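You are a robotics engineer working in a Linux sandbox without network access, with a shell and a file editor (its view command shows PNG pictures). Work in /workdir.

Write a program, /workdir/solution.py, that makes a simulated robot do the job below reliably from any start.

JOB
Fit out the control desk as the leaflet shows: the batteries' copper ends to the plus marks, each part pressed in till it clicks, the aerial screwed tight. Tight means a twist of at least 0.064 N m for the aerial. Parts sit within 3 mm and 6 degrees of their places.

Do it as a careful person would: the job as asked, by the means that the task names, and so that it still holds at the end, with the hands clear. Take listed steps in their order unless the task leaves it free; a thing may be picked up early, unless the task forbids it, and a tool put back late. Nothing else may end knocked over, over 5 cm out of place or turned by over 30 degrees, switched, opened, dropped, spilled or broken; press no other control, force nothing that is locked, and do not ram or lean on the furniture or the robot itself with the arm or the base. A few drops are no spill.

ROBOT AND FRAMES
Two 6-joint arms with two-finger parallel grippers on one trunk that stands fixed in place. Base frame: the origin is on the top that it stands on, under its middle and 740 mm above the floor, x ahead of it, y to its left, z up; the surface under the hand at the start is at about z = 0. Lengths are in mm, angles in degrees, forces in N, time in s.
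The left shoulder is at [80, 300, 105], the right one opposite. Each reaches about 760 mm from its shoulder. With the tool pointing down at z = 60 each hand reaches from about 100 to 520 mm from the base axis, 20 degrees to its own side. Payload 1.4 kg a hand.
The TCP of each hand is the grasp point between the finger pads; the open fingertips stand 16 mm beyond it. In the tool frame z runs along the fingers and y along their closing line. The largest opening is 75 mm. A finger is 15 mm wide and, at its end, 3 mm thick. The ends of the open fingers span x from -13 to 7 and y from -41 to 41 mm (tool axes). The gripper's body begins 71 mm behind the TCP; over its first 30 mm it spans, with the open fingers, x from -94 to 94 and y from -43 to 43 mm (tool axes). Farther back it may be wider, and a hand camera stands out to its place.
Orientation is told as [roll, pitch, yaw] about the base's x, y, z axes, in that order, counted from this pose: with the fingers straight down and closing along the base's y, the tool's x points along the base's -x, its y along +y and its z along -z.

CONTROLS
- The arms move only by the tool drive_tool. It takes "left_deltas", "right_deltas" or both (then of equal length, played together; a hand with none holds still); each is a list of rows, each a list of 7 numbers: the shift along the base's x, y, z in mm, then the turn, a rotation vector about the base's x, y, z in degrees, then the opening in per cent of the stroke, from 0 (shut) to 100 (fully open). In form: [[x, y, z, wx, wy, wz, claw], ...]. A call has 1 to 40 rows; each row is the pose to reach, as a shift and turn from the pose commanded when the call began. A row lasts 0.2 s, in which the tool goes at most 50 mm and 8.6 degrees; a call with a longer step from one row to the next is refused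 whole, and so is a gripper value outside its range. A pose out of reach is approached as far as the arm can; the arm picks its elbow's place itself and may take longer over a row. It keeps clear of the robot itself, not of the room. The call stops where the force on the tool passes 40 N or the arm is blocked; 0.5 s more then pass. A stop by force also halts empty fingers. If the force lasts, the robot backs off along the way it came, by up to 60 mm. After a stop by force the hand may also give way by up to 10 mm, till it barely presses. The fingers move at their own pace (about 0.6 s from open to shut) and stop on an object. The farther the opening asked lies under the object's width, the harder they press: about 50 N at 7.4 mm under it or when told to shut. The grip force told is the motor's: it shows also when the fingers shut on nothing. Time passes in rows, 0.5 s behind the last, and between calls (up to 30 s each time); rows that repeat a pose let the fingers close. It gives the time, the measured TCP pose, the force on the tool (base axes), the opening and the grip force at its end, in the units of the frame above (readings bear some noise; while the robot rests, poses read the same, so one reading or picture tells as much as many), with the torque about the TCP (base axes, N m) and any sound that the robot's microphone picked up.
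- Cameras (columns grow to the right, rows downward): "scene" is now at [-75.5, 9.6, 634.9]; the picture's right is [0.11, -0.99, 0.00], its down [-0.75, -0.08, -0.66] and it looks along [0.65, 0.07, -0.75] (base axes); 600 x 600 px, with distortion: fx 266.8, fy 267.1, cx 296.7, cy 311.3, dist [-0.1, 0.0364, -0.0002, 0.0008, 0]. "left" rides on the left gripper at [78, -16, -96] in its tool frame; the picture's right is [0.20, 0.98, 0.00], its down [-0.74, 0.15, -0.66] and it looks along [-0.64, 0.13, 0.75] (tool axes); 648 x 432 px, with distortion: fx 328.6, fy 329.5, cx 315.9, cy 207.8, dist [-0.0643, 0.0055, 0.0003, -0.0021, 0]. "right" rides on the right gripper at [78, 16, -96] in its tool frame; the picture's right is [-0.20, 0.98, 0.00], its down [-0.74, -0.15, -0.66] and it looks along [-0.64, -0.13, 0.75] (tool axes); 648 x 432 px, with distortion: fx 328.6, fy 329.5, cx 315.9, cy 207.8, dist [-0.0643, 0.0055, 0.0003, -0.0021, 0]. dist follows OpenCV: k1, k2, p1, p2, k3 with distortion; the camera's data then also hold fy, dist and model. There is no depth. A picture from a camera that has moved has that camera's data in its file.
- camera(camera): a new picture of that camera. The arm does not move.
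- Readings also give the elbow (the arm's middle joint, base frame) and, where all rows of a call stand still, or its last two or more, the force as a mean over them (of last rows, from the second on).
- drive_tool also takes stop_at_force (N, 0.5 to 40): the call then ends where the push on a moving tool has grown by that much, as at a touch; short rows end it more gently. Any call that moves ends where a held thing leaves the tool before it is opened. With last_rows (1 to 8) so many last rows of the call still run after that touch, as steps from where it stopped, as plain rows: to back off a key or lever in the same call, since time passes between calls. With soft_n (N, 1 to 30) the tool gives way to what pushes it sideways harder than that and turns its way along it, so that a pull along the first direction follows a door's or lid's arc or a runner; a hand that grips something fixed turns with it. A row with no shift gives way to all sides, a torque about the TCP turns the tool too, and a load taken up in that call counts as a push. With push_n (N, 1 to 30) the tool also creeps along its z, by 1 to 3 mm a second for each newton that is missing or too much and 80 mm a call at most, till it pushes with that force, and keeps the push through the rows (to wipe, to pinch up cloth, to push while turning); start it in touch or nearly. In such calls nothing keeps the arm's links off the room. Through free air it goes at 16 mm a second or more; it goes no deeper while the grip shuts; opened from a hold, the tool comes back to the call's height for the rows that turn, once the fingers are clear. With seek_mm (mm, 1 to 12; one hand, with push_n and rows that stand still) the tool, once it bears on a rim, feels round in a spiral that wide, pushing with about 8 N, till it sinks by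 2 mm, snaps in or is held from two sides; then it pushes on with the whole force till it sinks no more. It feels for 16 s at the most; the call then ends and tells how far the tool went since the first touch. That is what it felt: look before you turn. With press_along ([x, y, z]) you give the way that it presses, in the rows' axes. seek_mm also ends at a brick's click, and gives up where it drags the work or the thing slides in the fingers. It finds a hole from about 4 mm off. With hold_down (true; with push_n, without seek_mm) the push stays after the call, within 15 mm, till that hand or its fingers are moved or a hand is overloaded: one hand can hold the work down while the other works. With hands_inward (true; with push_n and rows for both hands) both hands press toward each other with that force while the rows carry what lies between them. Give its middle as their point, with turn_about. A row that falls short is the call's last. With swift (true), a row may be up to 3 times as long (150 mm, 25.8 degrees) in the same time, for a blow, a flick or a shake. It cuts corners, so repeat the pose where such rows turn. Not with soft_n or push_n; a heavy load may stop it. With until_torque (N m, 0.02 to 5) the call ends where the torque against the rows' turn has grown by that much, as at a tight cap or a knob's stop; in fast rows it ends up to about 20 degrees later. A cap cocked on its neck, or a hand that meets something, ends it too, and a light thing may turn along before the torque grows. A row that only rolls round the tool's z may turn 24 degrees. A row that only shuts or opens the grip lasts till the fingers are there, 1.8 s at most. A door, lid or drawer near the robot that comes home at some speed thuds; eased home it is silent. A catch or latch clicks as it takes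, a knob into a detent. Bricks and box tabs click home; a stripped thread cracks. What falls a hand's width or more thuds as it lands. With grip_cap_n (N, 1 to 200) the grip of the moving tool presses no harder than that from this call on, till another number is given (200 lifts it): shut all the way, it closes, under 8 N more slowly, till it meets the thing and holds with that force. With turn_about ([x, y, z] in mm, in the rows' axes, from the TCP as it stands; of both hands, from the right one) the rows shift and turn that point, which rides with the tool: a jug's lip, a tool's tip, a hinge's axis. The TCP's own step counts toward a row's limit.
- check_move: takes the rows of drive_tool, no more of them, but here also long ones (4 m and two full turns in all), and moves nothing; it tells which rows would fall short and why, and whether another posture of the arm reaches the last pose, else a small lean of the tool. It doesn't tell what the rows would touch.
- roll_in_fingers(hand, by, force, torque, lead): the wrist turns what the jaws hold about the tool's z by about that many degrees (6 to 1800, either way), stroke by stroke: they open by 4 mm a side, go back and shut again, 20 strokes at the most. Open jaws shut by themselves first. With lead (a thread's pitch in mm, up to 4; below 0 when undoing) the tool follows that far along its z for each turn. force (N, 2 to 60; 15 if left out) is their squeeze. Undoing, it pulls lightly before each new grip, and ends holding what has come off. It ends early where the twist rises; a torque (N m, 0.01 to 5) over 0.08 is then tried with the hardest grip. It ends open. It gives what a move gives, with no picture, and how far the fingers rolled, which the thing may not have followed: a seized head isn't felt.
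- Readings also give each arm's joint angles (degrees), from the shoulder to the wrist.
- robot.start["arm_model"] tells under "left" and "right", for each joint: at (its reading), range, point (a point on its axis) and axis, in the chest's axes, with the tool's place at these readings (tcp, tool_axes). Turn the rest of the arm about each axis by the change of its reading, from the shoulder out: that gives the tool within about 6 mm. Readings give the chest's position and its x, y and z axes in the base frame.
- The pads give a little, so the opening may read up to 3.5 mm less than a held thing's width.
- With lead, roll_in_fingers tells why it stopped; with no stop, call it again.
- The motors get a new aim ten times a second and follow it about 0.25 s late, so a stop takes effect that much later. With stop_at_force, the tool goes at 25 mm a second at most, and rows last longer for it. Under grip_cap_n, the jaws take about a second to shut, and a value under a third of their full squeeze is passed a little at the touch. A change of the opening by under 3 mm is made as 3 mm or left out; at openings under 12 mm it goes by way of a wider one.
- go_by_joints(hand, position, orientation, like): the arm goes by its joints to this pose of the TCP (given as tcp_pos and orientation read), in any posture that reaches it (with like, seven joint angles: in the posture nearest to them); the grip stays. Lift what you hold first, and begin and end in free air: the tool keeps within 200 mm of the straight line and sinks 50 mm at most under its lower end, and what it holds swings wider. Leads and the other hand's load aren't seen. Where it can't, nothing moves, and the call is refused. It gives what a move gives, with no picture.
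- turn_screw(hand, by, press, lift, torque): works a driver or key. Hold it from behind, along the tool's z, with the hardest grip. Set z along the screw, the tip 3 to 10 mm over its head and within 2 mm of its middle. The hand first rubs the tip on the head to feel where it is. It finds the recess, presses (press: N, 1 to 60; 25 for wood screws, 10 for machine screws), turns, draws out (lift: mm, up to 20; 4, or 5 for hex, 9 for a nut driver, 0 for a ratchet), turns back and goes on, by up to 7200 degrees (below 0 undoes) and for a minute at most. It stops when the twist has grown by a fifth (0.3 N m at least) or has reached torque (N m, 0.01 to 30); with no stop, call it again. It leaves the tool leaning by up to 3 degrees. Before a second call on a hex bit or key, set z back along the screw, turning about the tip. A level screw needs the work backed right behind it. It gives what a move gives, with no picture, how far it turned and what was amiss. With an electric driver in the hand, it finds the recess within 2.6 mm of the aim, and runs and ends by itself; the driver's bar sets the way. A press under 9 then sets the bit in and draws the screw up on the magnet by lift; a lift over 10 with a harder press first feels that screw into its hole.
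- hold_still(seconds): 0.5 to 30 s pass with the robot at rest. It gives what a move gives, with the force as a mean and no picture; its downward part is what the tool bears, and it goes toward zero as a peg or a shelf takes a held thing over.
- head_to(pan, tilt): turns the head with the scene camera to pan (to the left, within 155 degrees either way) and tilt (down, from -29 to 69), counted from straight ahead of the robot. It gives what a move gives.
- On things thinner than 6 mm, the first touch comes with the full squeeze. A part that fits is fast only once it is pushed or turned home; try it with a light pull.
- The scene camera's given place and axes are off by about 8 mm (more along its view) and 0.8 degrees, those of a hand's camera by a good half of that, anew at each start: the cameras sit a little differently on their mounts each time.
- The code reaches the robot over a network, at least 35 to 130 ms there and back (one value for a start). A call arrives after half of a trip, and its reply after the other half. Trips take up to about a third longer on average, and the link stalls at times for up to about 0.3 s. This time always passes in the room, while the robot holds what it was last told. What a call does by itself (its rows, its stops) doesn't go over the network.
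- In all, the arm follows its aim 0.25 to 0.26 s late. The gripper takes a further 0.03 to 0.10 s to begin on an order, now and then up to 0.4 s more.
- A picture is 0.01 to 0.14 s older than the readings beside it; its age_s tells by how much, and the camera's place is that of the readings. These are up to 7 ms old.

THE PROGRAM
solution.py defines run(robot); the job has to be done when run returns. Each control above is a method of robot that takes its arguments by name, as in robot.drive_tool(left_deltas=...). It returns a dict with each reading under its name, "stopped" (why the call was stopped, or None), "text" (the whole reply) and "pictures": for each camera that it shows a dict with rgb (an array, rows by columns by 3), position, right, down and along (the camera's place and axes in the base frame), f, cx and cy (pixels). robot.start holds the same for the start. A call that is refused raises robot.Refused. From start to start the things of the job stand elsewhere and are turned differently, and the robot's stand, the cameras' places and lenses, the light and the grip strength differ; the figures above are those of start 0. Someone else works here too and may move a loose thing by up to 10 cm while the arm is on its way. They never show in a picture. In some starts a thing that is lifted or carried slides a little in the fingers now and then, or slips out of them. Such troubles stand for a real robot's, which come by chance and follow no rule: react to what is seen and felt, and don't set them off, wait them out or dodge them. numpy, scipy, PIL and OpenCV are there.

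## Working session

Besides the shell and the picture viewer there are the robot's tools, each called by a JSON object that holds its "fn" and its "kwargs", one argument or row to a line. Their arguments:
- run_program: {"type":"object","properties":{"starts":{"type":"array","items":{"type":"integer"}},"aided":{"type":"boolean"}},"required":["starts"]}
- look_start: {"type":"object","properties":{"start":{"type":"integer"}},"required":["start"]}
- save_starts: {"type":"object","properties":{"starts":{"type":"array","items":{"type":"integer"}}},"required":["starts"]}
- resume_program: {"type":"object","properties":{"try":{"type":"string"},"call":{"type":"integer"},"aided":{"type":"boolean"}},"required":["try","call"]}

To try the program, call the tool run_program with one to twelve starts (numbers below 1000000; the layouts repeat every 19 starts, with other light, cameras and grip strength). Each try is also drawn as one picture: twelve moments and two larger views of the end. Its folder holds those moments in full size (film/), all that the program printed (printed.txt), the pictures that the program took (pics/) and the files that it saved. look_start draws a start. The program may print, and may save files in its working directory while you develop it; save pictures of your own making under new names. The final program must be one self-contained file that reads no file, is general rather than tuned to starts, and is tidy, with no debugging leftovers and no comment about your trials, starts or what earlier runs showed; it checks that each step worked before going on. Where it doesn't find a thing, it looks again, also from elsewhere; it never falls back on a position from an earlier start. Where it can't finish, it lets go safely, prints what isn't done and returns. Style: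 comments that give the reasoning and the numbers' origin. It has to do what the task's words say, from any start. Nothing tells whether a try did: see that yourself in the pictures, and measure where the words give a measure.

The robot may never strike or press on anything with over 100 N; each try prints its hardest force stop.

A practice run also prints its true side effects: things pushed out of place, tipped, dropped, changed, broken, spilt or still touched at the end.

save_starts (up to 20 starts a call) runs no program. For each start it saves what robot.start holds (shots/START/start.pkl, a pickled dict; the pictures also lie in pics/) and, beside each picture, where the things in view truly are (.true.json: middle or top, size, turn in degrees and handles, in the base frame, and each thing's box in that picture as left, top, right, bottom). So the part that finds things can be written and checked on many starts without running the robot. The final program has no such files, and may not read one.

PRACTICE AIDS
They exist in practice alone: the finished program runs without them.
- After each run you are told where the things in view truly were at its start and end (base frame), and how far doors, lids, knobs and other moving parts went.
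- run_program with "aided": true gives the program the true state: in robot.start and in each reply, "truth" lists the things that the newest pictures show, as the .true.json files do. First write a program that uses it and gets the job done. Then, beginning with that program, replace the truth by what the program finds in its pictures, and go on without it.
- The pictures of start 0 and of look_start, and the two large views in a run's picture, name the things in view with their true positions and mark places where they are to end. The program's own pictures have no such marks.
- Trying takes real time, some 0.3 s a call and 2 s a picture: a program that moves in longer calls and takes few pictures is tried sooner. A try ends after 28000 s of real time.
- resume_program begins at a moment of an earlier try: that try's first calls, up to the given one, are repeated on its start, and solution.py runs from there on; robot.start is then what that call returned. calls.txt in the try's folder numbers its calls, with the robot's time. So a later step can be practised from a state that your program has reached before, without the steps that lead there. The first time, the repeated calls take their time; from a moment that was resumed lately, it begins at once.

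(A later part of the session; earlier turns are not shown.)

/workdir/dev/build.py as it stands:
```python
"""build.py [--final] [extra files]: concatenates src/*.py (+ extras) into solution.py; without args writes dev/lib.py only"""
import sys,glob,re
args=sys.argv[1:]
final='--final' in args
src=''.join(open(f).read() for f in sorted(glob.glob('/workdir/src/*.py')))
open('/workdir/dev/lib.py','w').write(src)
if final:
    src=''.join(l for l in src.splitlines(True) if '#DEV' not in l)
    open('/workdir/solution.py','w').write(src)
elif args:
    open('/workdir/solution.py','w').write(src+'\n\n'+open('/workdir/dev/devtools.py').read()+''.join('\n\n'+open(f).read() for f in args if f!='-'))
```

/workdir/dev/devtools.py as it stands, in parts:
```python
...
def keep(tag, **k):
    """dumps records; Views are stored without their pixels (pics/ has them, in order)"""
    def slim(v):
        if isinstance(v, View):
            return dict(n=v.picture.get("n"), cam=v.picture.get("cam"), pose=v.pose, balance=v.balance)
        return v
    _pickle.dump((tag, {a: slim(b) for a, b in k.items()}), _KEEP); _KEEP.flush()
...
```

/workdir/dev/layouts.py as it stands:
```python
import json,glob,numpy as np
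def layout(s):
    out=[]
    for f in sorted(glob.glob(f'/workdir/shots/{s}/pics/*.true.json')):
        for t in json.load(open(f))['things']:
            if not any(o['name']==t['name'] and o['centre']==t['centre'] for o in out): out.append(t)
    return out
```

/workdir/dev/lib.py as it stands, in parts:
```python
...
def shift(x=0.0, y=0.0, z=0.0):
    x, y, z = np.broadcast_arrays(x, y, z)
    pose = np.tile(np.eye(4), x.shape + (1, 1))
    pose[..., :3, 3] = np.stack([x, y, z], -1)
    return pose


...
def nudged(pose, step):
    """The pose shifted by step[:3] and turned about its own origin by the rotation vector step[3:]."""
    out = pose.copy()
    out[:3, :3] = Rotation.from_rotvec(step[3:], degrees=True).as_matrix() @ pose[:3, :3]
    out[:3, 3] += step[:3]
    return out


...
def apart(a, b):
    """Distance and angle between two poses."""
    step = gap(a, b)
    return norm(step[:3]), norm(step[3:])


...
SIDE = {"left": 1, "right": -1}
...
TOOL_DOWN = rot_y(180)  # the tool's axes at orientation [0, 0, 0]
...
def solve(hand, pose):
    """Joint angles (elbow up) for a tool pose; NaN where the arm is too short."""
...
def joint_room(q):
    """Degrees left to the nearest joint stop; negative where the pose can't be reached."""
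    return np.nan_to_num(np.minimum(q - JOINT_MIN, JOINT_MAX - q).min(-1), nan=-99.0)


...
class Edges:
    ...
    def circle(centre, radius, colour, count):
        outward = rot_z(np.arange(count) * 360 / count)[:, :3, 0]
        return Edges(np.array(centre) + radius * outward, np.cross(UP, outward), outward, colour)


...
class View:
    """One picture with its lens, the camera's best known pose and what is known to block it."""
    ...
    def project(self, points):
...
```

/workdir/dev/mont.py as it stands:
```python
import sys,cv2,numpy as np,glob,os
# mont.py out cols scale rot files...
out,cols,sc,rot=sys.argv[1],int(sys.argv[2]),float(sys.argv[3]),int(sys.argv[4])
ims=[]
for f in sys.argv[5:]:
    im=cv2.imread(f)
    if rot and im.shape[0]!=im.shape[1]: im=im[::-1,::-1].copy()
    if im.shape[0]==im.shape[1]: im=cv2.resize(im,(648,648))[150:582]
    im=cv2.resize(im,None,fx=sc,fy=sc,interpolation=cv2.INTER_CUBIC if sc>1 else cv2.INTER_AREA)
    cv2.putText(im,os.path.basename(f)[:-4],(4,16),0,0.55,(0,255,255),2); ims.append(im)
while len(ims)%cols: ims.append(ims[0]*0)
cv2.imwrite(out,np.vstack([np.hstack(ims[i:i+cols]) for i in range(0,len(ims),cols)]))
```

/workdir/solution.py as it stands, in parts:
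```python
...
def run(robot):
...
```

```bash
cd /workdir && cat > dev/mock.py <<'E'
import sys,pickle,runpy,os
sys.path.insert(0,'/workdir/dev')
import numpy as np
from lib import *
from layouts import layout
class M:
    class Refused(Exception): pass
    def __init__(s,n):
        s.start=pickle.load(open(f'/workdir/shots/{n}/start.pkl','rb'));s.start['truth']=layout(n);s.now=dict(s.start,text='');s.now.pop('pictures')
    def drive_tool(s,**k):
        for h in SIDE:
            if h+'_deltas' in k:
                rows=np.array(k[h+'_deltas']);assert len(rows)<=40
                T=shift(*s.now[h+'_tcp_pos']);T[:3,:3]=Rotation.from_euler('xyz',s.now[h+'_orientation'],degrees=True).as_matrix()@TOOL_DOWN[:3,:3]
                P=T
                for r in rows:
                    N=nudged(T,r[:6]);a,b=apart(P,N);assert a<50 and b<8.6,(a,b);P=N
                    assert joint_room(solve(h,N))>-0.5,solve(h,N)
                s.now[h+'_tcp_pos']=list(P[:3,3]);s.now[h+'_orientation']=list(Rotation.from_matrix(P[:3,:3]@TOOL_DOWN[:3,:3]).as_euler('xyz',degrees=True));s.now[h+'_gripper_width']=rows[-1,6]*.75
                s.now['time']+=0.5+0.2*len(rows)
        return dict(s.now)
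    def camera(s,camera): return dict(pictures={camera:dict(s.start['pictures'][camera])},text='',stopped=None)
    def __getattr__(s,n): return lambda **k: dict(s.now)
os.chdir('/tmp'); G=runpy.run_path('/workdir/solution.py');G['Calibration'].learn=lambda *a:0
G['run'](M(int(sys.argv[1])))
E
python3 dev/build.py dev/exp1.py && time python3 dev/mock.py 6 && grep -c 'no route' /tmp/dev.txt; python3 dev/mock.py 7;  python3 dev/build.py dev/exp1.py dev/exp2.py && python3 dev/mock.py 6; grep 'no route' /tmp/dev.txt
```

```text
done 163.6 45
1
done 113.9 29
done 73.00000000000001
real	0m12.821s
user	0m11.874s
sys	0m1.027s
```

{"fn": "run_program", "kwargs": {
  "starts": [6,26],
  "aided": true
}}

```text
start 6: the program ran to its end; ended at 106 s after 75 calls; force stops 0; side effects: none; picture: runs/007_start6/film.png
truly, at the start (base frame, mm): control desk middle [330.0, -10.0, 35.0], turned -90.0 degrees; battery middle [145.0, 159.0, 7.0], turned 59.0 degrees; battery middle [255.0, 195.0, 16.0], turned 90.0 degrees; battery middle [459.0, 60.0, 16.0], turned 58.0 degrees; battery middle [462.0, 189.0, 16.0], turned 99.0 degrees; battery cover middle [395.0, -232.0, 20.0], turned -87.0 degrees; radio module middle [292.0, -271.0, 26.0], turned -75.0 degrees; trim knob middle [212.0, -180.0, 19.0], turned -90.0 degrees; arming plug middle [220.0, -289.0, 18.0], turned -127.0 degrees; joystick module middle [367.0, 197.0, 25.0], turned 7.0 degrees; joystick module middle [285.0, -195.0, 37.0], turned -102.0 degrees; aerial middle [350.0, 268.0, 55.0], turned -90.0 degrees; teal t-shirt middle [293.0, -511.0, 32.0], its own corners (two of the hem, then the upper outer ends) [[214.0, -515.0, 1.0], [286.0, -507.0, 1.0], [342.0, -609.0, 1.0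], [238.0, -434.0, 1.0]], the middle of its top edge [377.0, -533.0, 5.0], 21% lying open; duster middle [281.0, 514.0, 18.0], its own corners [[375.0, 566.0, 5.0], [372.0, 479.0, 10.0], [190.0, 507.0, 1.0], [243.0, 600.0, 1.0]], 25% lying open; control desk leaflet middle [605.0, -68.0, 133.0], turned -89.0 degrees; radio board middle [320.0, -10.0, 12.0], turned -90.0 degrees
truly, at the end (base frame, mm): control desk middle [330.0, -10.0, 35.0], turned -90.0 degrees; battery middle [145.0, 159.0, 7.0], turned 59.0 degrees; battery middle [255.0, 195.0, 16.0], turned 90.0 degrees; battery middle [458.0, 61.0, 16.0], turned 58.0 degrees; battery middle [461.0, 189.0, 16.0], turned 99.0 degrees; battery cover middle [395.0, -232.0, 20.0], turned -87.0 degrees; radio module middle [292.0, -271.0, 26.0], turned -75.0 degrees; trim knob middle [212.0, -180.0, 19.0], turned -90.0 degrees; arming plug middle [220.0, -292.0, 18.0], turned -105.0 degrees; joystick module middle [367.0, 197.0, 25.0], turned 7.0 degrees; joystick module middle [285.0, -195.0, 37.0], turned -102.0 degrees; aerial middle [350.0, 268.0, 55.0], turned -90.0 degrees; radio board middle [320.0, -10.0, 12.0], turned -90.0 degrees; control desk leaflet middle [605.0, -68.0, 133.0], turned -89.0 degrees; teal t-shirt middle [293.0, -511.0, 32.0], its own corners (two of the hem, then the upper outer ends) [[214.0, -515.0, 1.0], [286.0, -507.0, 1.0], [342.0, -609.0, 1.0], [238.0, -434.0, 1.0]], the middle of its top edge [377.0, -533.0, 5.0], 21% lying open; duster middle [281.0, 514.0, 18.0], its own corners [[375.0, 566.0, 5.0], [372.0, 479.0, 10.0], [190.0, 507.0, 1.0], [243.0, 600.0, 1.0]], 25% lying open
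done 105.7

start 26: the program ran to its end; ended at 103 s after 76 calls; force stops 0; side effects: none; picture: runs/007_start26/film.png
truly, at the start (base frame, mm): control desk middle [320.0, 13.0, 35.0], turned 28.0 degrees; battery middle [199.0, 327.0, 16.0], turned 101.0 degrees; battery middle [255.0, 245.0, 16.0], turned 90.0 degrees; battery middle [315.0, 161.0, 16.0], turned -178.0 degrees; battery middle [404.0, 236.0, 16.0], turned -111.0 degrees; battery cover middle [430.0, -266.0, 20.0], turned 179.0 degrees; radio module middle [249.0, -221.0, 22.0], turned 80.0 degrees; trim knob middle [212.0, -130.0, 19.0], turned -90.0 degrees; arming plug middle [257.0, -129.0, 18.0], turned 79.0 degrees; joystick module middle [416.0, 174.0, 25.0], turned 129.0 degrees; joystick module middle [318.0, -140.0, 25.0], turned -29.0 degrees; aerial middle [350.0, 318.0, 55.0], turned -90.0 degrees; teal t-shirt middle [293.0, -461.0, 32.0], its own corners (two of the hem, then the upper outer ends) [[214.0, -465.0, 1.0], [286.0, -457.0, 1.0], [342.0, -559.0, 1.0], [238.0, -384.0, 1.0]], the middle of its top edge [377.0, -483.0, 5.0], 21% lying open; radio board middle [320.0, 40.0, 12.0], turned -90.0 degrees; duster middle [281.0, 564.0, 18.0], its own corners [[375.0, 616.0, 5.0], [372.0, 529.0, 10.0], [190.0, 557.0, 1.0], [243.0, 650.0, 1.0]], 25% lying open; control desk leaflet middle [599.0, 15.0, 133.0], turned -90.0 degrees
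truly, at the end (base frame, mm): control desk middle [320.0, 13.0, 35.0], turned 28.0 degrees; battery middle [255.0, 245.0, 16.0], turned 90.0 degrees; battery middle [315.0, 162.0, 16.0], turned -178.0 degrees; battery middle [403.0, 236.0, 16.0], turned -111.0 degrees; battery cover middle [430.0, -266.0, 20.0], turned 179.0 degrees; radio module middle [249.0, -221.0, 22.0], turned 80.0 degrees; trim knob middle [212.0, -130.0, 19.0], turned -90.0 degrees; arming plug middle [258.0, -127.0, 18.0], turned 61.0 degrees; joystick module middle [416.0, 174.0, 25.0], turned 129.0 degrees; joystick module middle [318.0, -140.0, 25.0], turned -29.0 degrees; radio board middle [320.0, 40.0, 12.0], turned -90.0 degrees; teal t-shirt middle [293.0, -461.0, 32.0], its own corners (two of the hem, then the upper outer ends) [[214.0, -465.0, 1.0], [286.0, -457.0, 1.0], [342.0, -559.0, 1.0], [238.0, -384.0, 1.0]], the middle of its top edge [377.0, -483.0, 5.0], 21% lying open; control desk leaflet middle [599.0, 15.0, 133.0], turned -90.0 degrees
done 102.4
```

```bash
cd /workdir; grep -v '^  #' runs/007_start6/dev.txt; grep '!!' runs/007_start6/dev.txt | cut -c1-420; python3 dev/build.py dev/exp1.py
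```

```text
desk [1.8 5.1 3.8 0.3 0.3 3.7] 0.93 330.06 1.57
desk [-1.3  1.2 -1.5  0.6  0.6 -0.2] 0.86 297.67 3.58
desk [-1.2 -0.5  0.4  0.2 -0.1 -0.2] 0.92 357.96 4.16
arrive read-aim [-0.6  0.6 -1.1  0.3  0.1 -0.1]
hold read-aim [-0.6  0.5 -1.   0.3  0.1 -0.1]
hold read-aim [-0.6  0.5 -1.   0.3  0.1 -0.1]
hold read-aim [-0.6  0.5 -1.   0.3  0.1 -0.1]
pic-read [ 0.7 -0.4  0.3 -0.   0.   0. ]
still read-aim [-0.6  0.5 -1.   0.3  0.1 -0.1]
still read-aim [-0.5  0.5 -1.   0.3  0.1 -0.1]
still read-aim [-0.5  0.5 -0.9  0.3  0.1 -0.1]
still5 read-aim [-0.5  0.5 -0.9  0.3  0.1 -0.1]
pic-read [ 0.7 -0.5  0.2 -0.   0.   0. ]
step 0 0.5 moved [ 0.4  0.   0.6 -0.  -0.1  0.1] err [-0.6  0.5 -0.3  0.2 -0.   0. ]
step 0 0.5 moved [0. 0. 0. 0. 0. 0.] err [-1.1  0.5 -0.3  0.2 -0.   0. ]
step 0 1 moved [0.2 0.  0.  0.  0.  0. ] err [-1.9  0.5 -0.3  0.2 -0.   0. ]
step 0 2 moved [ 3.6 -1.3  1.3 -0.3 -0.3  0.1] err [-0.3 -0.8  1.  -0.  -0.3  0.1]
step 0 -0.5 moved [ 0.  -0.1  0.   0.   0.   0. ] err [ 0.2 -0.9  1.  -0.  -0.3  0.1]
step 0 -0.5 moved [ 0.  -0.1  0.   0.   0.   0. ] err [ 0.7 -1.   1.  -0.  -0.3  0.1]
step 0 -1 moved [-0.8  0.  -0.6  0.   0.1 -0.1] err [ 0.9 -1.   0.4  0.  -0.3  0. ]
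step 0 -2 moved [-2.2  1.3 -2.1  0.4  0.5 -0. ] err [ 0.7  0.3 -1.7  0.4  0.2  0. ]
step 1 0.5 moved [0. 0. 0. 0. 0. 0.] err [ 0.7 -0.2 -1.7  0.4  0.2  0. ]
step 1 0.5 moved [-0.7  1.   0.3  0.   0.1 -0. ] err [ 0.   0.3 -1.4  0.4  0.3  0. ]
step 1 1 moved [-0.1  0.  -0.1  0.   0.   0. ] err [-0.1 -0.7 -1.5  0.4  0.3  0. ]
step 1 2 moved [-1.   1.9 -0.1  0.1  0.  -0. ] err [-1.1 -0.8 -1.6  0.5  0.4  0. ]
step 1 -0.5 moved [-0.1  0.  -0.1  0.   0.1 -0. ] err [-1.2 -0.3 -1.7  0.6  0.5  0. ]
step 1 -0.5 moved [0.  0.  0.  0.  0.  0.1] err [-1.2  0.2 -1.7  0.6  0.5  0.1]
step 1 -1 moved [-0.2 -0.2  0.  -0.  -0.  -0.1] err [-1.4  1.  -1.7  0.6  0.5  0. ]
step 1 -2 moved [ 0.  -1.4  0.1 -0.2 -0.1 -0.1] err [-1.4  1.6 -1.6  0.4  0.3 -0.1]
step 2 0.5 moved [ 0.5 -0.7  1.4 -0.1 -0.2  0. ] err [-0.9  0.9 -0.7  0.3  0.1 -0.1]
step 2 0.5 moved [ 0.2 -0.1  0.   0.   0.   0. ] err [-0.7  0.8 -1.2  0.3  0.1 -0.1]
step 2 1 moved [ 0.2  0.1  0.9 -0.  -0.1 -0. ] err [-0.5  0.9 -1.3  0.3  0.1 -0.1]
step 2 2 moved [ 0.5 -0.4  2.1 -0.  -0.1  0. ] err [ 0.   0.5 -1.2  0.2 -0.  -0.1]
step 2 -0.5 moved [0.1 0.  0.  0.  0.  0. ] err [ 0.1  0.5 -0.7  0.2 -0.  -0.1]
step 2 -0.5 moved [ 0.  -0.1  0.  -0.  -0.1 -0. ] err [ 0.1  0.4 -0.2  0.2 -0.1 -0.1]
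step 2 -1 moved [ 0.7  0.2 -0.3 -0.1  0.   0.1] err [ 0.8  0.6  0.5  0.1 -0.1  0. ]
step 2 -2 moved [-0.8 -0.2 -1.6  0.1  0.  -0.1] err [ 0.   0.4  0.9  0.2 -0.  -0.1]
turn 1 moved [-0.2 -0.2  0.  -0.  -0.   0.9] err [-0.2  0.2  0.9  0.2 -0.  -0.2]
turn 1 moved [-0.1  0.1 -0.2  0.   0.   0.8] err [-0.3  0.3  0.7  0.2 -0.  -0.4]
turn -1 moved [-0.7 -0.8 -1.3 -0.1  0.2 -0.6] err [-1.  -0.5 -0.6  0.1  0.1  0. ]
turn -1 moved [ 0.5  0.6  0.3 -0.   0.  -0.6] err [-0.5  0.1 -0.3  0.1  0.1  0.4]
down6 read-aim [-0.1 -0.   0.6  0.1  0.1  0.2]
down6 read-aim [-0.5  0.2  0.2  0.1  0.1  0.2]
down6 read-aim [-0.6 -0.4 -0.   0.1  0.1  0.1]
down6 read-aim [-0.5  0.4  1.2  0.1  0.1  0.1]
down6 read-aim [ 0.2 -0.1  2.6 -0.  -0.1  0.1]
tip height [-0.   0.  12.6]
touch [-1.4  0.4 11.5]
press [-0.6  0.7 11.4] [0.8 0.3 1.9 0.  0.  0. ] [ 0.1  0.4 -0.8]
press [-0.9  0.6  9.5] [0.5 0.2 2.  0.  0.  0. ] [ 0.  -0.4  0.3]
press [-0.8  0.4  7.2] [ 0.6  0.   1.7 -0.  -0.1  0. ] [ 0.5 -0.2 -0.1]
press [-1.1  0.7  5.7] [ 0.3  0.3  2.2 -0.  -0.1  0. ] [0.3 0.2 0.2]
press [-0.1 -0.2  4.4] [ 1.3 -0.6  2.9 -0.2 -0.2  0. ] [-0.1  0.1  1.3]
up read-aim [ 0.5  0.4  1.  -0.  -0.1  0.1]
push 8 [ 1.1 -0.6 -0. ] [ 1.1 -0.6 -6.  -0.2 -0.3  0.1] [ 3.2 -2.1  7.1]
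after [ 1.1 -0.6 -0. ] [ 3.1 -2.4  7.1]
up read-aim [ 0.9 -0.6 -5.5 -0.2 -0.3  0.1]
push 20 [ 1.  -0.8 -0.9] [ 0.7 -0.6 -7.  -1.  -1.4  0. ] [ 1.3 -1.9 14.2]
after [ 1.  -0.8 -0.8] [ 1.5 -1.9 13.9]
up read-aim [ 1.1 -0.4 -6.7 -0.6 -0.5 -0.2]
seek [ 1.1  0.1 -0.7] [ 1.1  0.3 -6.7 -0.6  0.1 -0.9] [-2.2  0.4  9.6]
up read-aim [ -0.2   2.9 -20.5   1.4   1.3   0.5]
no route
  #51 drive l 12r [  0.   0. -24.   0.   0.   0.   0.] stop_at_force=5 t 56.7 [344.2  79.4  74.6] [  1.    0.4 -26.5] [-0.8 -0.1 -0.8] 0.0 !! stopped in row 2 (left hand): the force on the tool changed by as much as was asked; the commanded pose now lies on the row's line, as far along as the tool got
  #64 drive l 2r [0. 0. 0. 0. 0. 0. 0.] push_n=12 seek_mm=3 press_along=[0, 0, -1] t 88.8 [346.7  79.3  62.4] [  0.4   0.1 -27.5] [-2.2  0.4  9.6] 0.0 !! the left tool went since the first touch: [-0.2, 0.0, 0.0]
```

{"fn": "run_program", "kwargs": {
  "starts": [6,7,18,13],
  "aided": true
}}

```text
start 6: the program ran to its end; ended at 188 s after 98 calls; force stops 0; side effects: none; picture: runs/008_start6/film.png
truly, at the start (base frame, mm): control desk middle [330.0, -10.0, 35.0], turned -90.0 degrees; battery middle [145.0, 159.0, 7.0], turned 59.0 degrees; battery middle [255.0, 195.0, 16.0], turned 90.0 degrees; battery middle [459.0, 60.0, 16.0], turned 58.0 degrees; battery middle [462.0, 189.0, 16.0], turned 99.0 degrees; battery cover middle [395.0, -232.0, 20.0], turned -87.0 degrees; radio module middle [292.0, -271.0, 26.0], turned -75.0 degrees; trim knob middle [212.0, -180.0, 19.0], turned -90.0 degrees; arming plug middle [220.0, -289.0, 18.0], turned -127.0 degrees; joystick module middle [367.0, 197.0, 25.0], turned 7.0 degrees; joystick module middle [285.0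, -195.0, 37.0], turned -102.0 degrees; aerial middle [350.0, 268.0, 55.0], turned -90.0 degrees; teal t-shirt middle [293.0, -511.0, 32.0], its own corners (two of the hem, then the upper outer ends) [[214.0, -515.0, 1.0], [286.0, -507.0, 1.0], [342.0, -609.0, 1.0], [238.0, -434.0, 1.0]], the middle of its top edge [377.0, -533.0, 5.0], 21% lying open; duster middle [281.0, 514.0, 18.0], its own corners [[375.0, 566.0, 5.0], [372.0, 479.0, 10.0], [190.0, 507.0, 1.0], [243.0, 600.0, 1.0]], 25% lying open; control desk leaflet middle [605.0, -68.0, 133.0], turned -89.0 degrees; radio board middle [320.0, -10.0, 12.0], turned -90.0 degrees
truly, at the end (base frame, mm): control desk middle [330.0, -10.0, 35.0], turned -90.0 degrees; battery middle [145.0, 159.0, 7.0], turned 59.0 degrees; battery middle [255.0, 195.0, 16.0], turned 90.0 degrees; battery middle [459.0, 60.0, 16.0], turned 58.0 degrees; battery middle [462.0, 189.0, 16.0], turned 99.0 degrees; battery cover middle [395.0, -232.0, 20.0], turned -87.0 degrees; radio module middle [292.0, -271.0, 26.0], turned -75.0 degrees; trim knob middle [212.0, -180.0, 19.0], turned -90.0 degrees; arming plug middle [220.0, -289.0, 18.0], turned -127.0 degrees; joystick module middle [367.0, 197.0, 25.0], turned 7.0 degrees; joystick module middle [285.0, -195.0, 37.0], turned -102.0 degrees; aerial middle [350.0, 268.0, 55.0], turned -90.0 degrees; teal t-shirt middle [293.0, -511.0, 32.0], its own corners (two of the hem, then the upper outer ends) [[214.0, -515.0, 1.0], [286.0, -507.0, 1.0], [342.0, -609.0, 1.0], [238.0, -434.0, 1.0]], the middle of its top edge [377.0, -533.0, 5.0], 21% lying open; duster middle [281.0, 514.0, 18.0], its own corners [[375.0, 566.0, 5.0], [372.0, 479.0, 10.0], [190.0, 507.0, 1.0],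 [243.0, 600.0, 1.0]], 25% lying open
done 188.0 44

start 7: the program ran to its end; ended at 116 s after 63 calls; force stops 0; side effects: none; picture: runs/008_start7/film.png
truly, at the start (base frame, mm): control desk middle [320.0, 13.0, 35.0], turned 28.0 degrees; battery middle [199.0, 327.0, 16.0], turned 101.0 degrees; battery middle [255.0, 245.0, 16.0], turned 90.0 degrees; battery middle [315.0, 161.0, 16.0], turned -178.0 degrees; battery middle [404.0, 236.0, 16.0], turned -111.0 degrees; battery cover middle [430.0, -266.0, 20.0], turned 179.0 degrees; radio module middle [249.0, -221.0, 22.0], turned 80.0 degrees; trim knob middle [212.0, -130.0, 19.0], turned -90.0 degrees; arming plug middle [257.0, -129.0, 18.0], turned 79.0 degrees; joystick module middle [416.0, 174.0, 25.0], turned 129.0 degrees; joystick module middle [318.0, -140.0, 25.0], turned -29.0 degrees; aerial middle [350.0, 318.0, 55.0], turned -90.0 degrees; teal t-shirt middle [293.0, -461.0, 32.0], its own corners (two of the hem, then the upper outer ends) [[214.0, -465.0, 1.0], [286.0, -457.0, 1.0], [342.0, -559.0, 1.0], [238.0, -384.0, 1.0]], the middle of its top edge [377.0, -483.0, 5.0], 21% lying open; radio board middle [320.0, 40.0, 12.0], turned -90.0 degrees; duster middle [281.0, 564.0, 18.0], its own corners [[375.0, 616.0, 5.0], [372.0, 529.0, 10.0], [190.0, 557.0, 1.0], [243.0, 650.0, 1.0]], 25% lying open; control desk leaflet middle [599.0, 15.0, 133.0], turned -90.0 degrees
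truly, at the end (base frame, mm): control desk middle [320.0, 13.0, 35.0], turned 28.0 degrees; battery middle [199.0, 327.0, 16.0], turned 101.0 degrees; battery middle [255.0, 245.0, 16.0], turned 90.0 degrees; battery middle [315.0, 161.0, 16.0], turned -178.0 degrees; battery middle [404.0, 236.0, 16.0], turned -111.0 degrees; battery cover middle [430.0, -266.0, 20.0], turned 179.0 degrees; radio module middle [249.0, -221.0, 22.0], turned 80.0 degrees; trim knob middle [212.0, -130.0, 19.0], turned -90.0 degrees; arming plug middle [257.0, -129.0, 18.0], turned 79.0 degrees; joystick module middle [416.0, 174.0, 25.0], turned 129.0 degrees; joystick module middle [318.0, -140.0, 25.0], turned -29.0 degrees; aerial middle [350.0, 318.0, 55.0], turned -90.0 degrees; teal t-shirt middle [293.0, -461.0, 32.0], its own corners (two of the hem, then the upper outer ends) [[214.0, -465.0, 1.0], [286.0, -457.0, 1.0], [342.0, -559.0, 1.0], [238.0, -384.0, 1.0]], the middle of its top edge [377.0, -483.0, 5.0], 21% lying open
done 116.2 29

start 18: the program ran to its end; ended at 178 s after 91 calls; force stops 0; side effects: none; picture: runs/008_start18/film.png
truly, at the start (base frame, mm): control desk middle [325.0, -58.0, 35.0], turned -90.0 degrees; battery middle [107.0, 151.0, 7.0], turned -59.0 degrees; battery middle [251.0, 147.0, 16.0], turned 90.0 degrees; battery middle [367.0, 92.0, 16.0], turned 170.0 degrees; battery middle [369.0, 153.0, 16.0], turned -117.0 degrees; battery cover middle [389.0, -281.0, 20.0], turned -87.0 degrees; radio module middle [296.0, -305.0, 22.0], turned 110.0 degrees; trim knob middle [230.0, -276.0, 19.0], turned -13.0 degrees; arming plug middle [217.0, -338.0, 18.0], turned -83.0 degrees; joystick module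 middle [440.0, 93.0, 25.0], turned 54.0 degrees; joystick module middle [279.0, -243.0, 37.0], turned -102.0 degrees; aerial middle [346.0, 220.0, 55.0], turned -90.0 degrees; duster middle [281.0, 464.0, 18.0], its own corners [[375.0, 516.0, 5.0], [372.0, 429.0, 10.0], [190.0, 457.0, 1.0], [243.0, 550.0, 1.0]], 25% lying open; radio board middle [315.0, -58.0, 12.0], turned -90.0 degrees; teal t-shirt middle [293.0, -561.0, 32.0], its own corners (two of the hem, then the upper outer ends) [[214.0, -565.0, 1.0], [286.0, -557.0, 1.0], [342.0, -659.0, 1.0], [238.0, -484.0, 1.0]], the middle of its top edge [377.0, -583.0, 5.0], 21% lying open; control desk leaflet middle [605.0, -52.0, 133.0], turned -93.0 degrees
truly, at the end (base frame, mm): control desk middle [325.0, -58.0, 35.0], turned -90.0 degrees; battery middle [107.0, 151.0, 7.0], turned -59.0 degrees; battery middle [251.0, 147.0, 16.0], turned 90.0 degrees; battery middle [367.0, 92.0, 16.0], turned 170.0 degrees; battery middle [369.0, 153.0, 16.0], turned -117.0 degrees; battery cover middle [389.0, -281.0, 20.0], turned -87.0 degrees; radio module middle [296.0, -305.0, 22.0], turned 110.0 degrees; trim knob middle [230.0, -276.0, 19.0], turned -13.0 degrees; arming plug middle [217.0, -338.0, 18.0], turned -83.0 degrees; joystick module middle [440.0, 93.0, 25.0], turned 54.0 degrees; joystick module middle [279.0, -243.0, 37.0], turned -102.0 degrees; aerial middle [346.0, 220.0, 55.0], turned -90.0 degrees; duster middle [281.0, 464.0, 18.0], its own corners [[375.0, 516.0, 5.0], [372.0, 429.0, 10.0], [190.0, 457.0, 1.0], [243.0, 550.0, 1.0]], 25% lying open; teal t-shirt middle [293.0, -561.0, 32.0], its own corners (two of the hem, then the upper outer ends) [[214.0, -565.0, 1.0], [286.0, -557.0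, 1.0], [342.0, -659.0, 1.0], [238.0, -484.0, 1.0]], the middle of its top edge [377.0, -583.0, 5.0], 21% lying open
done 178.0 40

start 13: the program ran to its end; ended at 77 s after 45 calls; force stops 0; side effects: none; picture: runs/008_start13/film.png
truly, at the start (base frame, mm): control desk middle [294.0, -78.0, 35.0], turned -89.0 degrees; battery middle [67.0, 163.0, 7.0], turned -165.0 degrees; battery middle [256.0, 169.0, 16.0], turned 90.0 degrees; battery middle [406.0, 156.0, 16.0], turned -106.0 degrees; battery middle [354.0, 109.0, 16.0], turned -14.0 degrees; battery cover middle [395.0, -282.0, 20.0], turned -87.0 degrees; radio module middle [296.0, -292.0, 22.0], turned 59.0 degrees; trim knob middle [221.0, -271.0, 19.0], turned 25.0 degrees; arming plug middle [212.0, -310.0, 28.0], turned -90.0 degrees; joystick module middle [449.0, -34.0, 25.0], turned 158.0 degrees; joystick module middle [414.0, -184.0, 25.0], turned -11.0 degrees; aerial middle [350.0, 218.0, 55.0], turned -90.0 degrees; duster middle [281.0, 464.0, 18.0], its own corners [[375.0, 516.0, 5.0], [372.0, 429.0, 10.0], [190.0, 457.0, 1.0], [243.0, 550.0, 1.0]], 25% lying open; radio board middle [320.0, -60.0, 12.0], turned -90.0 degrees; teal t-shirt middle [293.0, -561.0, 32.0], its own corners (two of the hem, then the upper outer ends) [[214.0, -565.0, 1.0], [286.0, -557.0, 1.0], [342.0, -659.0, 1.0], [238.0, -484.0, 1.0]], the middle of its top edge [377.0, -583.0, 5.0], 21% lying open; control desk leaflet middle [604.0, -53.0, 133.0], turned -89.0 degrees
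truly, at the end (base frame, mm): control desk middle [294.0, -78.0, 35.0], turned -89.0 degrees; battery middle [67.0, 163.0, 7.0], turned -165.0 degrees; battery middle [256.0, 169.0, 16.0], turned 90.0 degrees; battery middle [406.0, 156.0, 16.0], turned -106.0 degrees; battery middle [354.0, 109.0, 16.0], turned -14.0 degrees; battery cover middle [395.0, -282.0, 20.0], turned -87.0 degrees; radio module middle [296.0, -292.0, 22.0], turned 59.0 degrees; trim knob middle [221.0, -271.0, 19.0], turned 25.0 degrees; arming plug middle [212.0, -310.0, 28.0], turned -90.0 degrees; joystick module middle [449.0, -34.0, 25.0], turned 158.0 degrees; joystick module middle [414.0, -184.0, 25.0], turned -11.0 degrees; aerial middle [350.0, 218.0, 55.0], turned -90.0 degrees; radio board middle [320.0, -60.0, 12.0], turned -90.0 degrees; control desk leaflet middle [604.0, -53.0, 133.0], turned -89.0 degrees; teal t-shirt middle [293.0, -561.0, 32.0], its own corners (two of the hem, then the upper outer ends) [[214.0, -565.0, 1.0], [286.0, -557.0, 1.0], [342.0, -659.0, 1.0], [238.0, -484.0, 1.0]], the middle of its top edge [377.0, -583.0, 5.0], 21% lying open
done 77.0 21
```

```bash
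cd /workdir; grep -A22 '#56 ' runs/007_start6/dev.txt | grep '#' | cut -c1-200; tail -22 runs/007_start6/calls.txt | cut -c1-150 | head -16;  grep -v '^  #' runs/007_start26/dev.txt | tail -16; grep -c 'no route' runs/008*/dev.txt; grep -h '!!' runs/008*/dev.txt | cut -c1-300 | head; python3 dev/mont.py v/a.png 2 1.2 1 $(ls runs/007_start6/pics/*left.png | tail -4)
```

```text
  #56 drive l 3r [ 0.  0. -2.  0.  0.  0.  0.] t 62.9 [345.5  78.8  67.5] [  0.9   0.1 -26.5] [-0.1  0.1  1.3] 0.0
  #57 drive l 1r [ 1.4 -0.4  4.5 -0.1 -0.1 -0.1  0. ] t 63.7 [346.1  79.4  70.1] [  1.    0.2 -26.5] [-2.1  1.  -2.1] 0.0
  #58 drive l 8r [0. 0. 0. 0. 0. 0. 0.] push_n=8 t 65.9 [346.7  78.4  63.1] [  0.9   0.  -26.5] [ 3.2 -2.1  7.1] 0.0
  #59 hold_ l seconds=0.5 t 67.0 [346.7  78.4  63.1] [  0.9   0.  -26.5] [ 3.1 -2.4  7.1] 0.0
  #60 drive l 1r [-1.1  0.6  6.   0.2  0.3 -0.1  0. ] t 67.8 [346.5  78.4  63.6] [  0.9   0.  -26.5] [ 3.2 -2.3  2.6] 0.0
  #61 drive l 8r [0. 0. 0. 0. 0. 0. 0.] push_n=20 t 70.1 [346.3  78.4  62.1] [  0.7  -1.4 -26.6] [ 1.3 -1.9 14.2] 0.0
  #62 hold_ l seconds=0.5 t 71.2 [346.3  78.4  62.2] [  0.7  -1.4 -26.6] [ 1.5 -1.9 13.9] 0.0
  #63 drive l 1r [-0.7  0.6  6.9  1.   1.4 -0.   0. ] t 72.0 [346.7  78.6  62.4] [  0.7  -0.4 -26.8] [-2.3  1.3  7.8] 0.0
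  #64 drive l 2r [0. 0. 0. 0. 0. 0. 0.] push_n=12 seek_mm=3 press_along=[0, 0, -1] t 88.8 [346.7  79.3  62.4] [  0.4   0.1 -27.5] [-2.2  0.4  9.6] 0.0 !! the left tool went since the first touch: [-0.
  #65 drive l 3r [-1.4 -0.1 40.7  0.6 -0.1  0.9  0. ] t 90.1 [344.7  82.4  85.2] [  1.2   1.6 -26.3] [-2.9  2.8 -1.5] 0.0
  #66 drive l 1r [  0.   0.   0.   0.   0.   0. 100.] t 91.3 [345.1  82.1  82.6] [  1.7   2.1 -26.1] [0.1 0.7 0.2] 74.9
  #67 drive r 6r [-129.2  166.5   -3.9   -0.4   -1.6    0.1  100. ] t 93.4 [ 269.4 -129.6  115.3] [0.  0.2 0.1] [4.5 2.8 1.6] 74.9
54 60.4 s drive_tool
55 61.6 s drive_tool
56 62.9 s drive_tool
57 63.7 s drive_tool
58 65.9 s drive_tool
59 67.0 s hold_still
60 67.8 s drive_tool
61 70.1 s drive_tool
62 71.2 s hold_still
63 72.0 s drive_tool
64 88.8 s drive_tool
65 90.1 s drive_tool
66 91.3 s drive_tool
67 93.4 s drive_tool
68 93.5 s camera
69 96.7 s drive_tool
touch [-0.   1.3  7.2]
press [-0.   0.7  6.2] [ 0.  -0.6  1.   0.  -0.  -0.1] [ 0.7 -0.5  0.1]
press [-0.2  1.1  5. ] [-0.2 -0.3  1.8  0.   0.   0. ] [-0.1 -0.6  0.4]
press [0.1 0.2 4.1] [ 0.1 -1.1  2.9 -0.2 -0.1 -0.1] [-0.1  0.1  0.9]
press [0.2 0.4 2.3] [ 0.2 -0.9  3.1 -0.2 -0.1  0. ] [0.6 0.1 0.4]
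press [0.3 0.5 1.2] [ 0.3 -0.8  4.  -0.3 -0.1  0. ] [ 0.6 -0.5  1.3]
up read-aim [-0.  -0.1  0.2 -0.3 -0.1  0.1]
push 8 [-0.1 -1.2  1. ] [-0.1 -1.1 -5.  -0.5 -0.3  0. ] [ 2.4 -2.5  8.6]
after [-0.1 -1.2  1. ] [ 1.7 -2.8  7.6]
up read-aim [-0.3 -0.9 -4.8 -0.5 -0.3  0. ]
push 20 [-0.3 -1.4 -0.3] [-0.4 -1.  -6.3 -1.5 -0.7  0. ] [ 3.3 -3.4 17.7]
after [-0.3 -1.4 -0.2] [ 3.2 -2.  18.3]
up read-aim [-0.1 -1.  -6.2 -0.3  0.1  0.1]
seek [ 0.9 -0.2  0. ] [ 1.1 -0.  -5.9 -0.8  0.4 -0.8] [-2.2  2.6  7.7]
up read-aim [  1.8   5.  -22.1   2.7   0.4   0.5]
no route
runs/008_start13/dev.txt:21
runs/008_start18/dev.txt:0
runs/008_start6/dev.txt:1
runs/008_start7/dev.txt:0
  #11 drive l 12r [  2.3   0.7   0.9  -1.    2.3  44.9 100. ] t 22.5 [ 75.1 139.2  68.1] [-6.5 -3.4 -4.2] [ 1.4 -3.4  2.9] 75.0 !! left hand out of reach, approached as far as the arm can: row 12 (row 12: the arm would meet the robot's body; short by 20.0 mm and 6.0 degrees)
  #12 drive l 28r [ -11.9    9.9  -23.     4.5  -12.  -144.2  100. ] t 29.0 [ 51.6 143.8  77.4] [   6.5   -5.4 -149.3] [-2.9 -2.1 22.3] 75.0 !! left hand out of reach, approached as far as the arm can: row 28 (row 28: the arm would meet the robot's body; short by 18.0 mm and 2.0 degrees)
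  #24 drive r 7r [-113.8  219.2    2.5    0.4   -1.7   45.2  100. ] t 49.2 [ 336.7 -137.8  128.6] [-3.7  1.1 33.9] [ 4.2 -6.4  0.7] 74.3 !! right hand out of reach, approached as far as the arm can: row 6 (row 6: the arm would meet the other arm; short by 19.0 mm and 4.0 degrees)
  #26 drive r 14r [-26.3  34.8  -8.6  30.1   1.3  99.9 100. ] t 51.5 [ 340.4 -130.9  125.5] [-0.3 -0.9 48.7] [ 7.2 -2.8  1.2] 74.3 !! right hand out of reach, approached as far as the arm can: row 3 (row 3: the arm would meet the other arm; short by 2.0 mm and 7.0 degrees)
  #28 drive r 13r [-80.8  78.7  -5.5   1.2 -26.9 -92.1 100. ] t 52.8 [ 340.3 -131.   125.4] [-0.2 -0.9 48.7] [ 7.6 -3.2  0.4] 74.3 !! right hand out of reach, approached as far as the arm can: row 1 (row 1: the arm would meet the other arm; short by 14.0 mm and 8.0 degrees)
  #9 drive l 7r [-18.4  -0.2  -3.5   3.3 -24.2 -13.9 100. ] t 19.6 [ 91.6 143.1  47.8] [ -1.7 -22.7   1. ] [ 1.2 -0.9  1.3] 75.1 !! left hand out of reach, approached as far as the arm can: row 7 (row 7: the arm would meet the robot's body; short by 5.0 mm and 1.0 degrees)
  #11 drive l 5r [  86.2  -19.9 -126.7   18.6  -22.7   -9.1  100. ] t 27.3 [ 62.5 139.1  56.9] [   5.9   23.9 -177.2] [-0.3  0.4  2. ] 75.1 !! left hand out of reach, approached as far as the arm can: row 5 (row 5: the arm would meet the robot's body; short by 31.0 mm and 5.0 degrees)
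  #9 drive l 30r [ -14.2   -2.3   -2.    44.4    7.1 -159.3  100. ] t 24.5 [122.6 155.   64.7] [   3.8   29.4 -160.2] [-0.6  0.2  0. ] 74.9 !! left hand out of reach, approached as far as the arm can: row 30 (row 30: the arm would meet the robot's body; short by 25.0 mm and 2.0 degrees)
```

View /workdir/v/a.png

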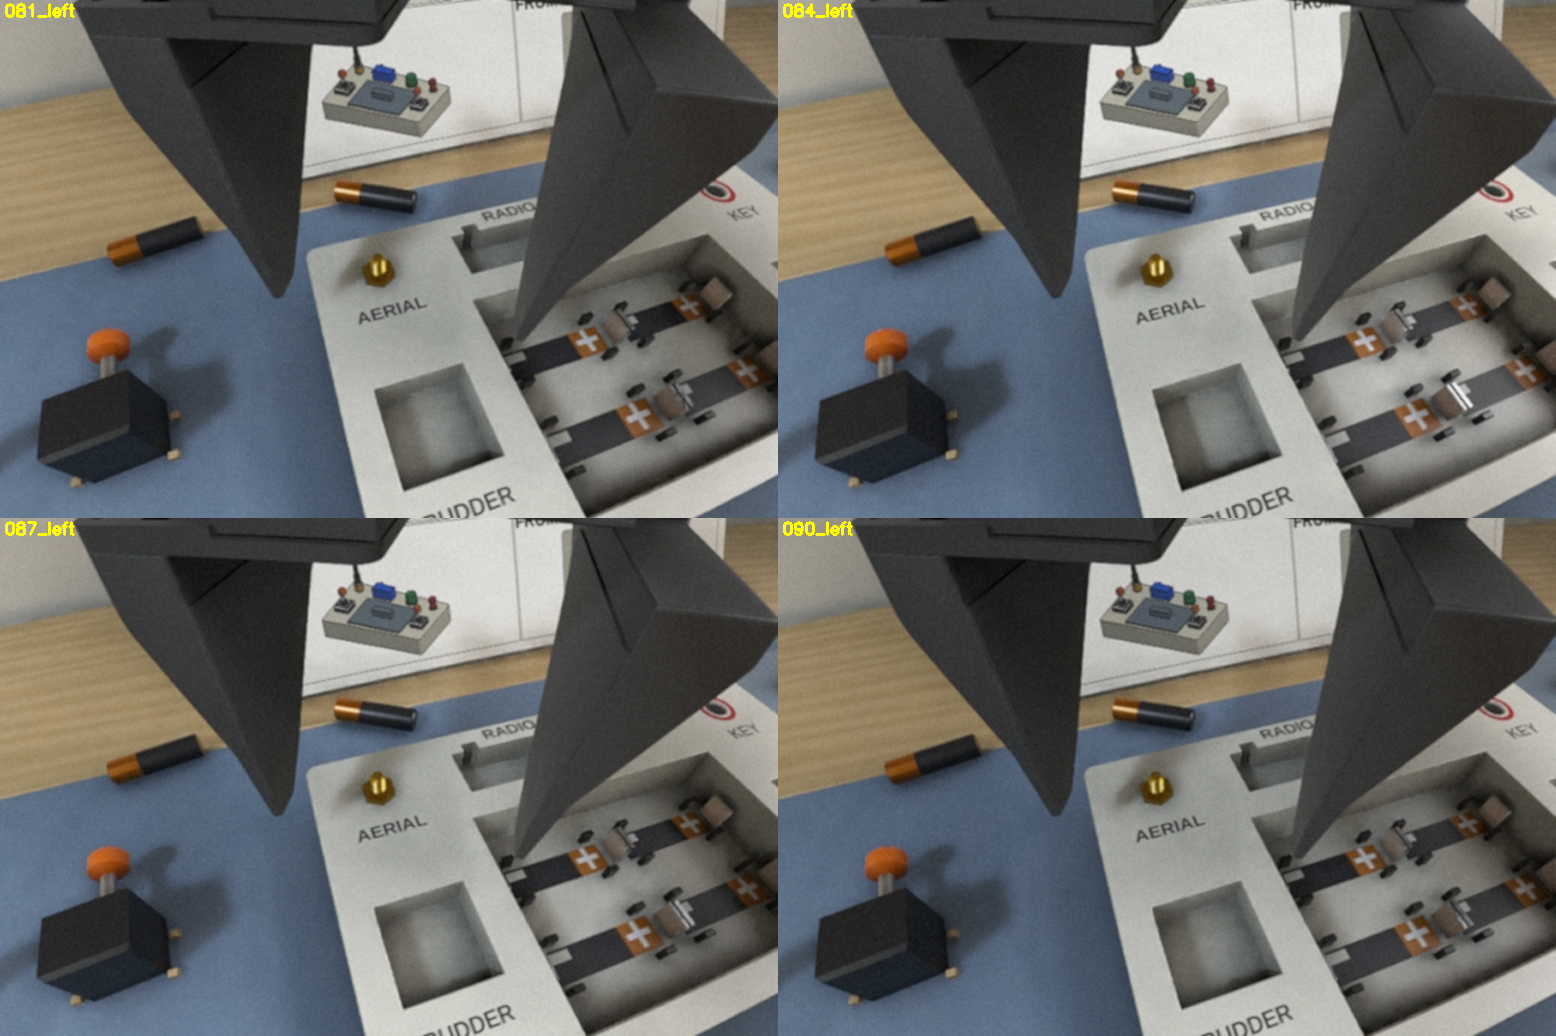

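```bash
cd /workdir && cat > dev/data.py <<'E'
import sys,pickle,glob,json,os
sys.path.insert(0,'/workdir/dev')
from lib import *
np.set_printoptions(precision=1,suppress=True,linewidth=220)
def picfiles(run): return [f for f in sorted(glob.glob(f'/workdir/runs/{run}/pics/*.png'),key=lambda f:int(os.path.basename(f).split('_')[0])) if not os.path.basename(f).startswith('000')]
def loadpic(f):
    j=json.load(open(f[:-4]+'.json'));j['rgb']=cv2.imread(f)[...,::-1].copy()
    if 'f' not in j: print(list(j))
    return j
def records(run,tags=None):
    F=picfiles(run);out=[]
    with open(f'/workdir/runs/{run}/keep.pkl','rb') as fh:
        while True:
            try: tag,k=pickle.load(fh)
            except EOFError: break
            if tags and tag not in tags: continue
            for a,b in list(k.items()):
                if isinstance(b,dict) and 'cam' in b and b['n']:
                    k[a]=View(loadpic(F[b['n']-1]),b['pose'],b['balance']);k[a].file=F[b['n']-1];k[a].n=b['n']
            out.append((tag,k))
    return out
def crop(view,point,half=60,scale=4,overlay=None,label=None):
    c=view.project(np.array([point],float))[0];x0,y0=np.round(c-half).astype(int)
    M=np.array([[scale,0,-x0*scale+(scale-1)/2],[0,scale,-y0*scale+(scale-1)/2]],float)
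    im=cv2.warpAffine(view.picture['rgb'][...,::-1],M,(int(2*half*scale),)*2,flags=cv2.INTER_CUBIC)
    for px,col in overlay or []:
        for p in px@M[:,:2].T+M[:,2]: cv2.circle(im,tuple(int(round(v*4)) for v in p),4,col,-1,cv2.LINE_AA,2)
    im=im[::-1,::-1].copy()
    if label: cv2.putText(im,label,(3,14),0,0.45,(0,255,255),1,cv2.LINE_AA)
    return im
def sheet(ims,cols,out='/workdir/v/a.png'):
    ims=list(ims)
    while len(ims)%cols: ims.append(ims[0]*0)
    cv2.imwrite(out,np.vstack([np.hstack(ims[i:i+cols]) for i in range(0,len(ims),cols)]))
E
cd dev; cat > t6.py <<'E'
from data import *
ims=[]
for run in('008_start6','008_start7'):
    seen={}
    for tag,k in records(run,['part']):
        n=k['thing']['name'];seen[n]=seen.get(n,0)+1
        if n in('battery cover','aerial') : continue
        if run=='008_start7' and n in('trim knob','joystick module','battery'): continue
        ims.append(crop(k['view'],k['thing']['centre'],62,2.6,label=f"{run[9:]} {k['view'].n}"))
sheet(ims,6)
E
python3 t6.py
```

```text
(no output)
```

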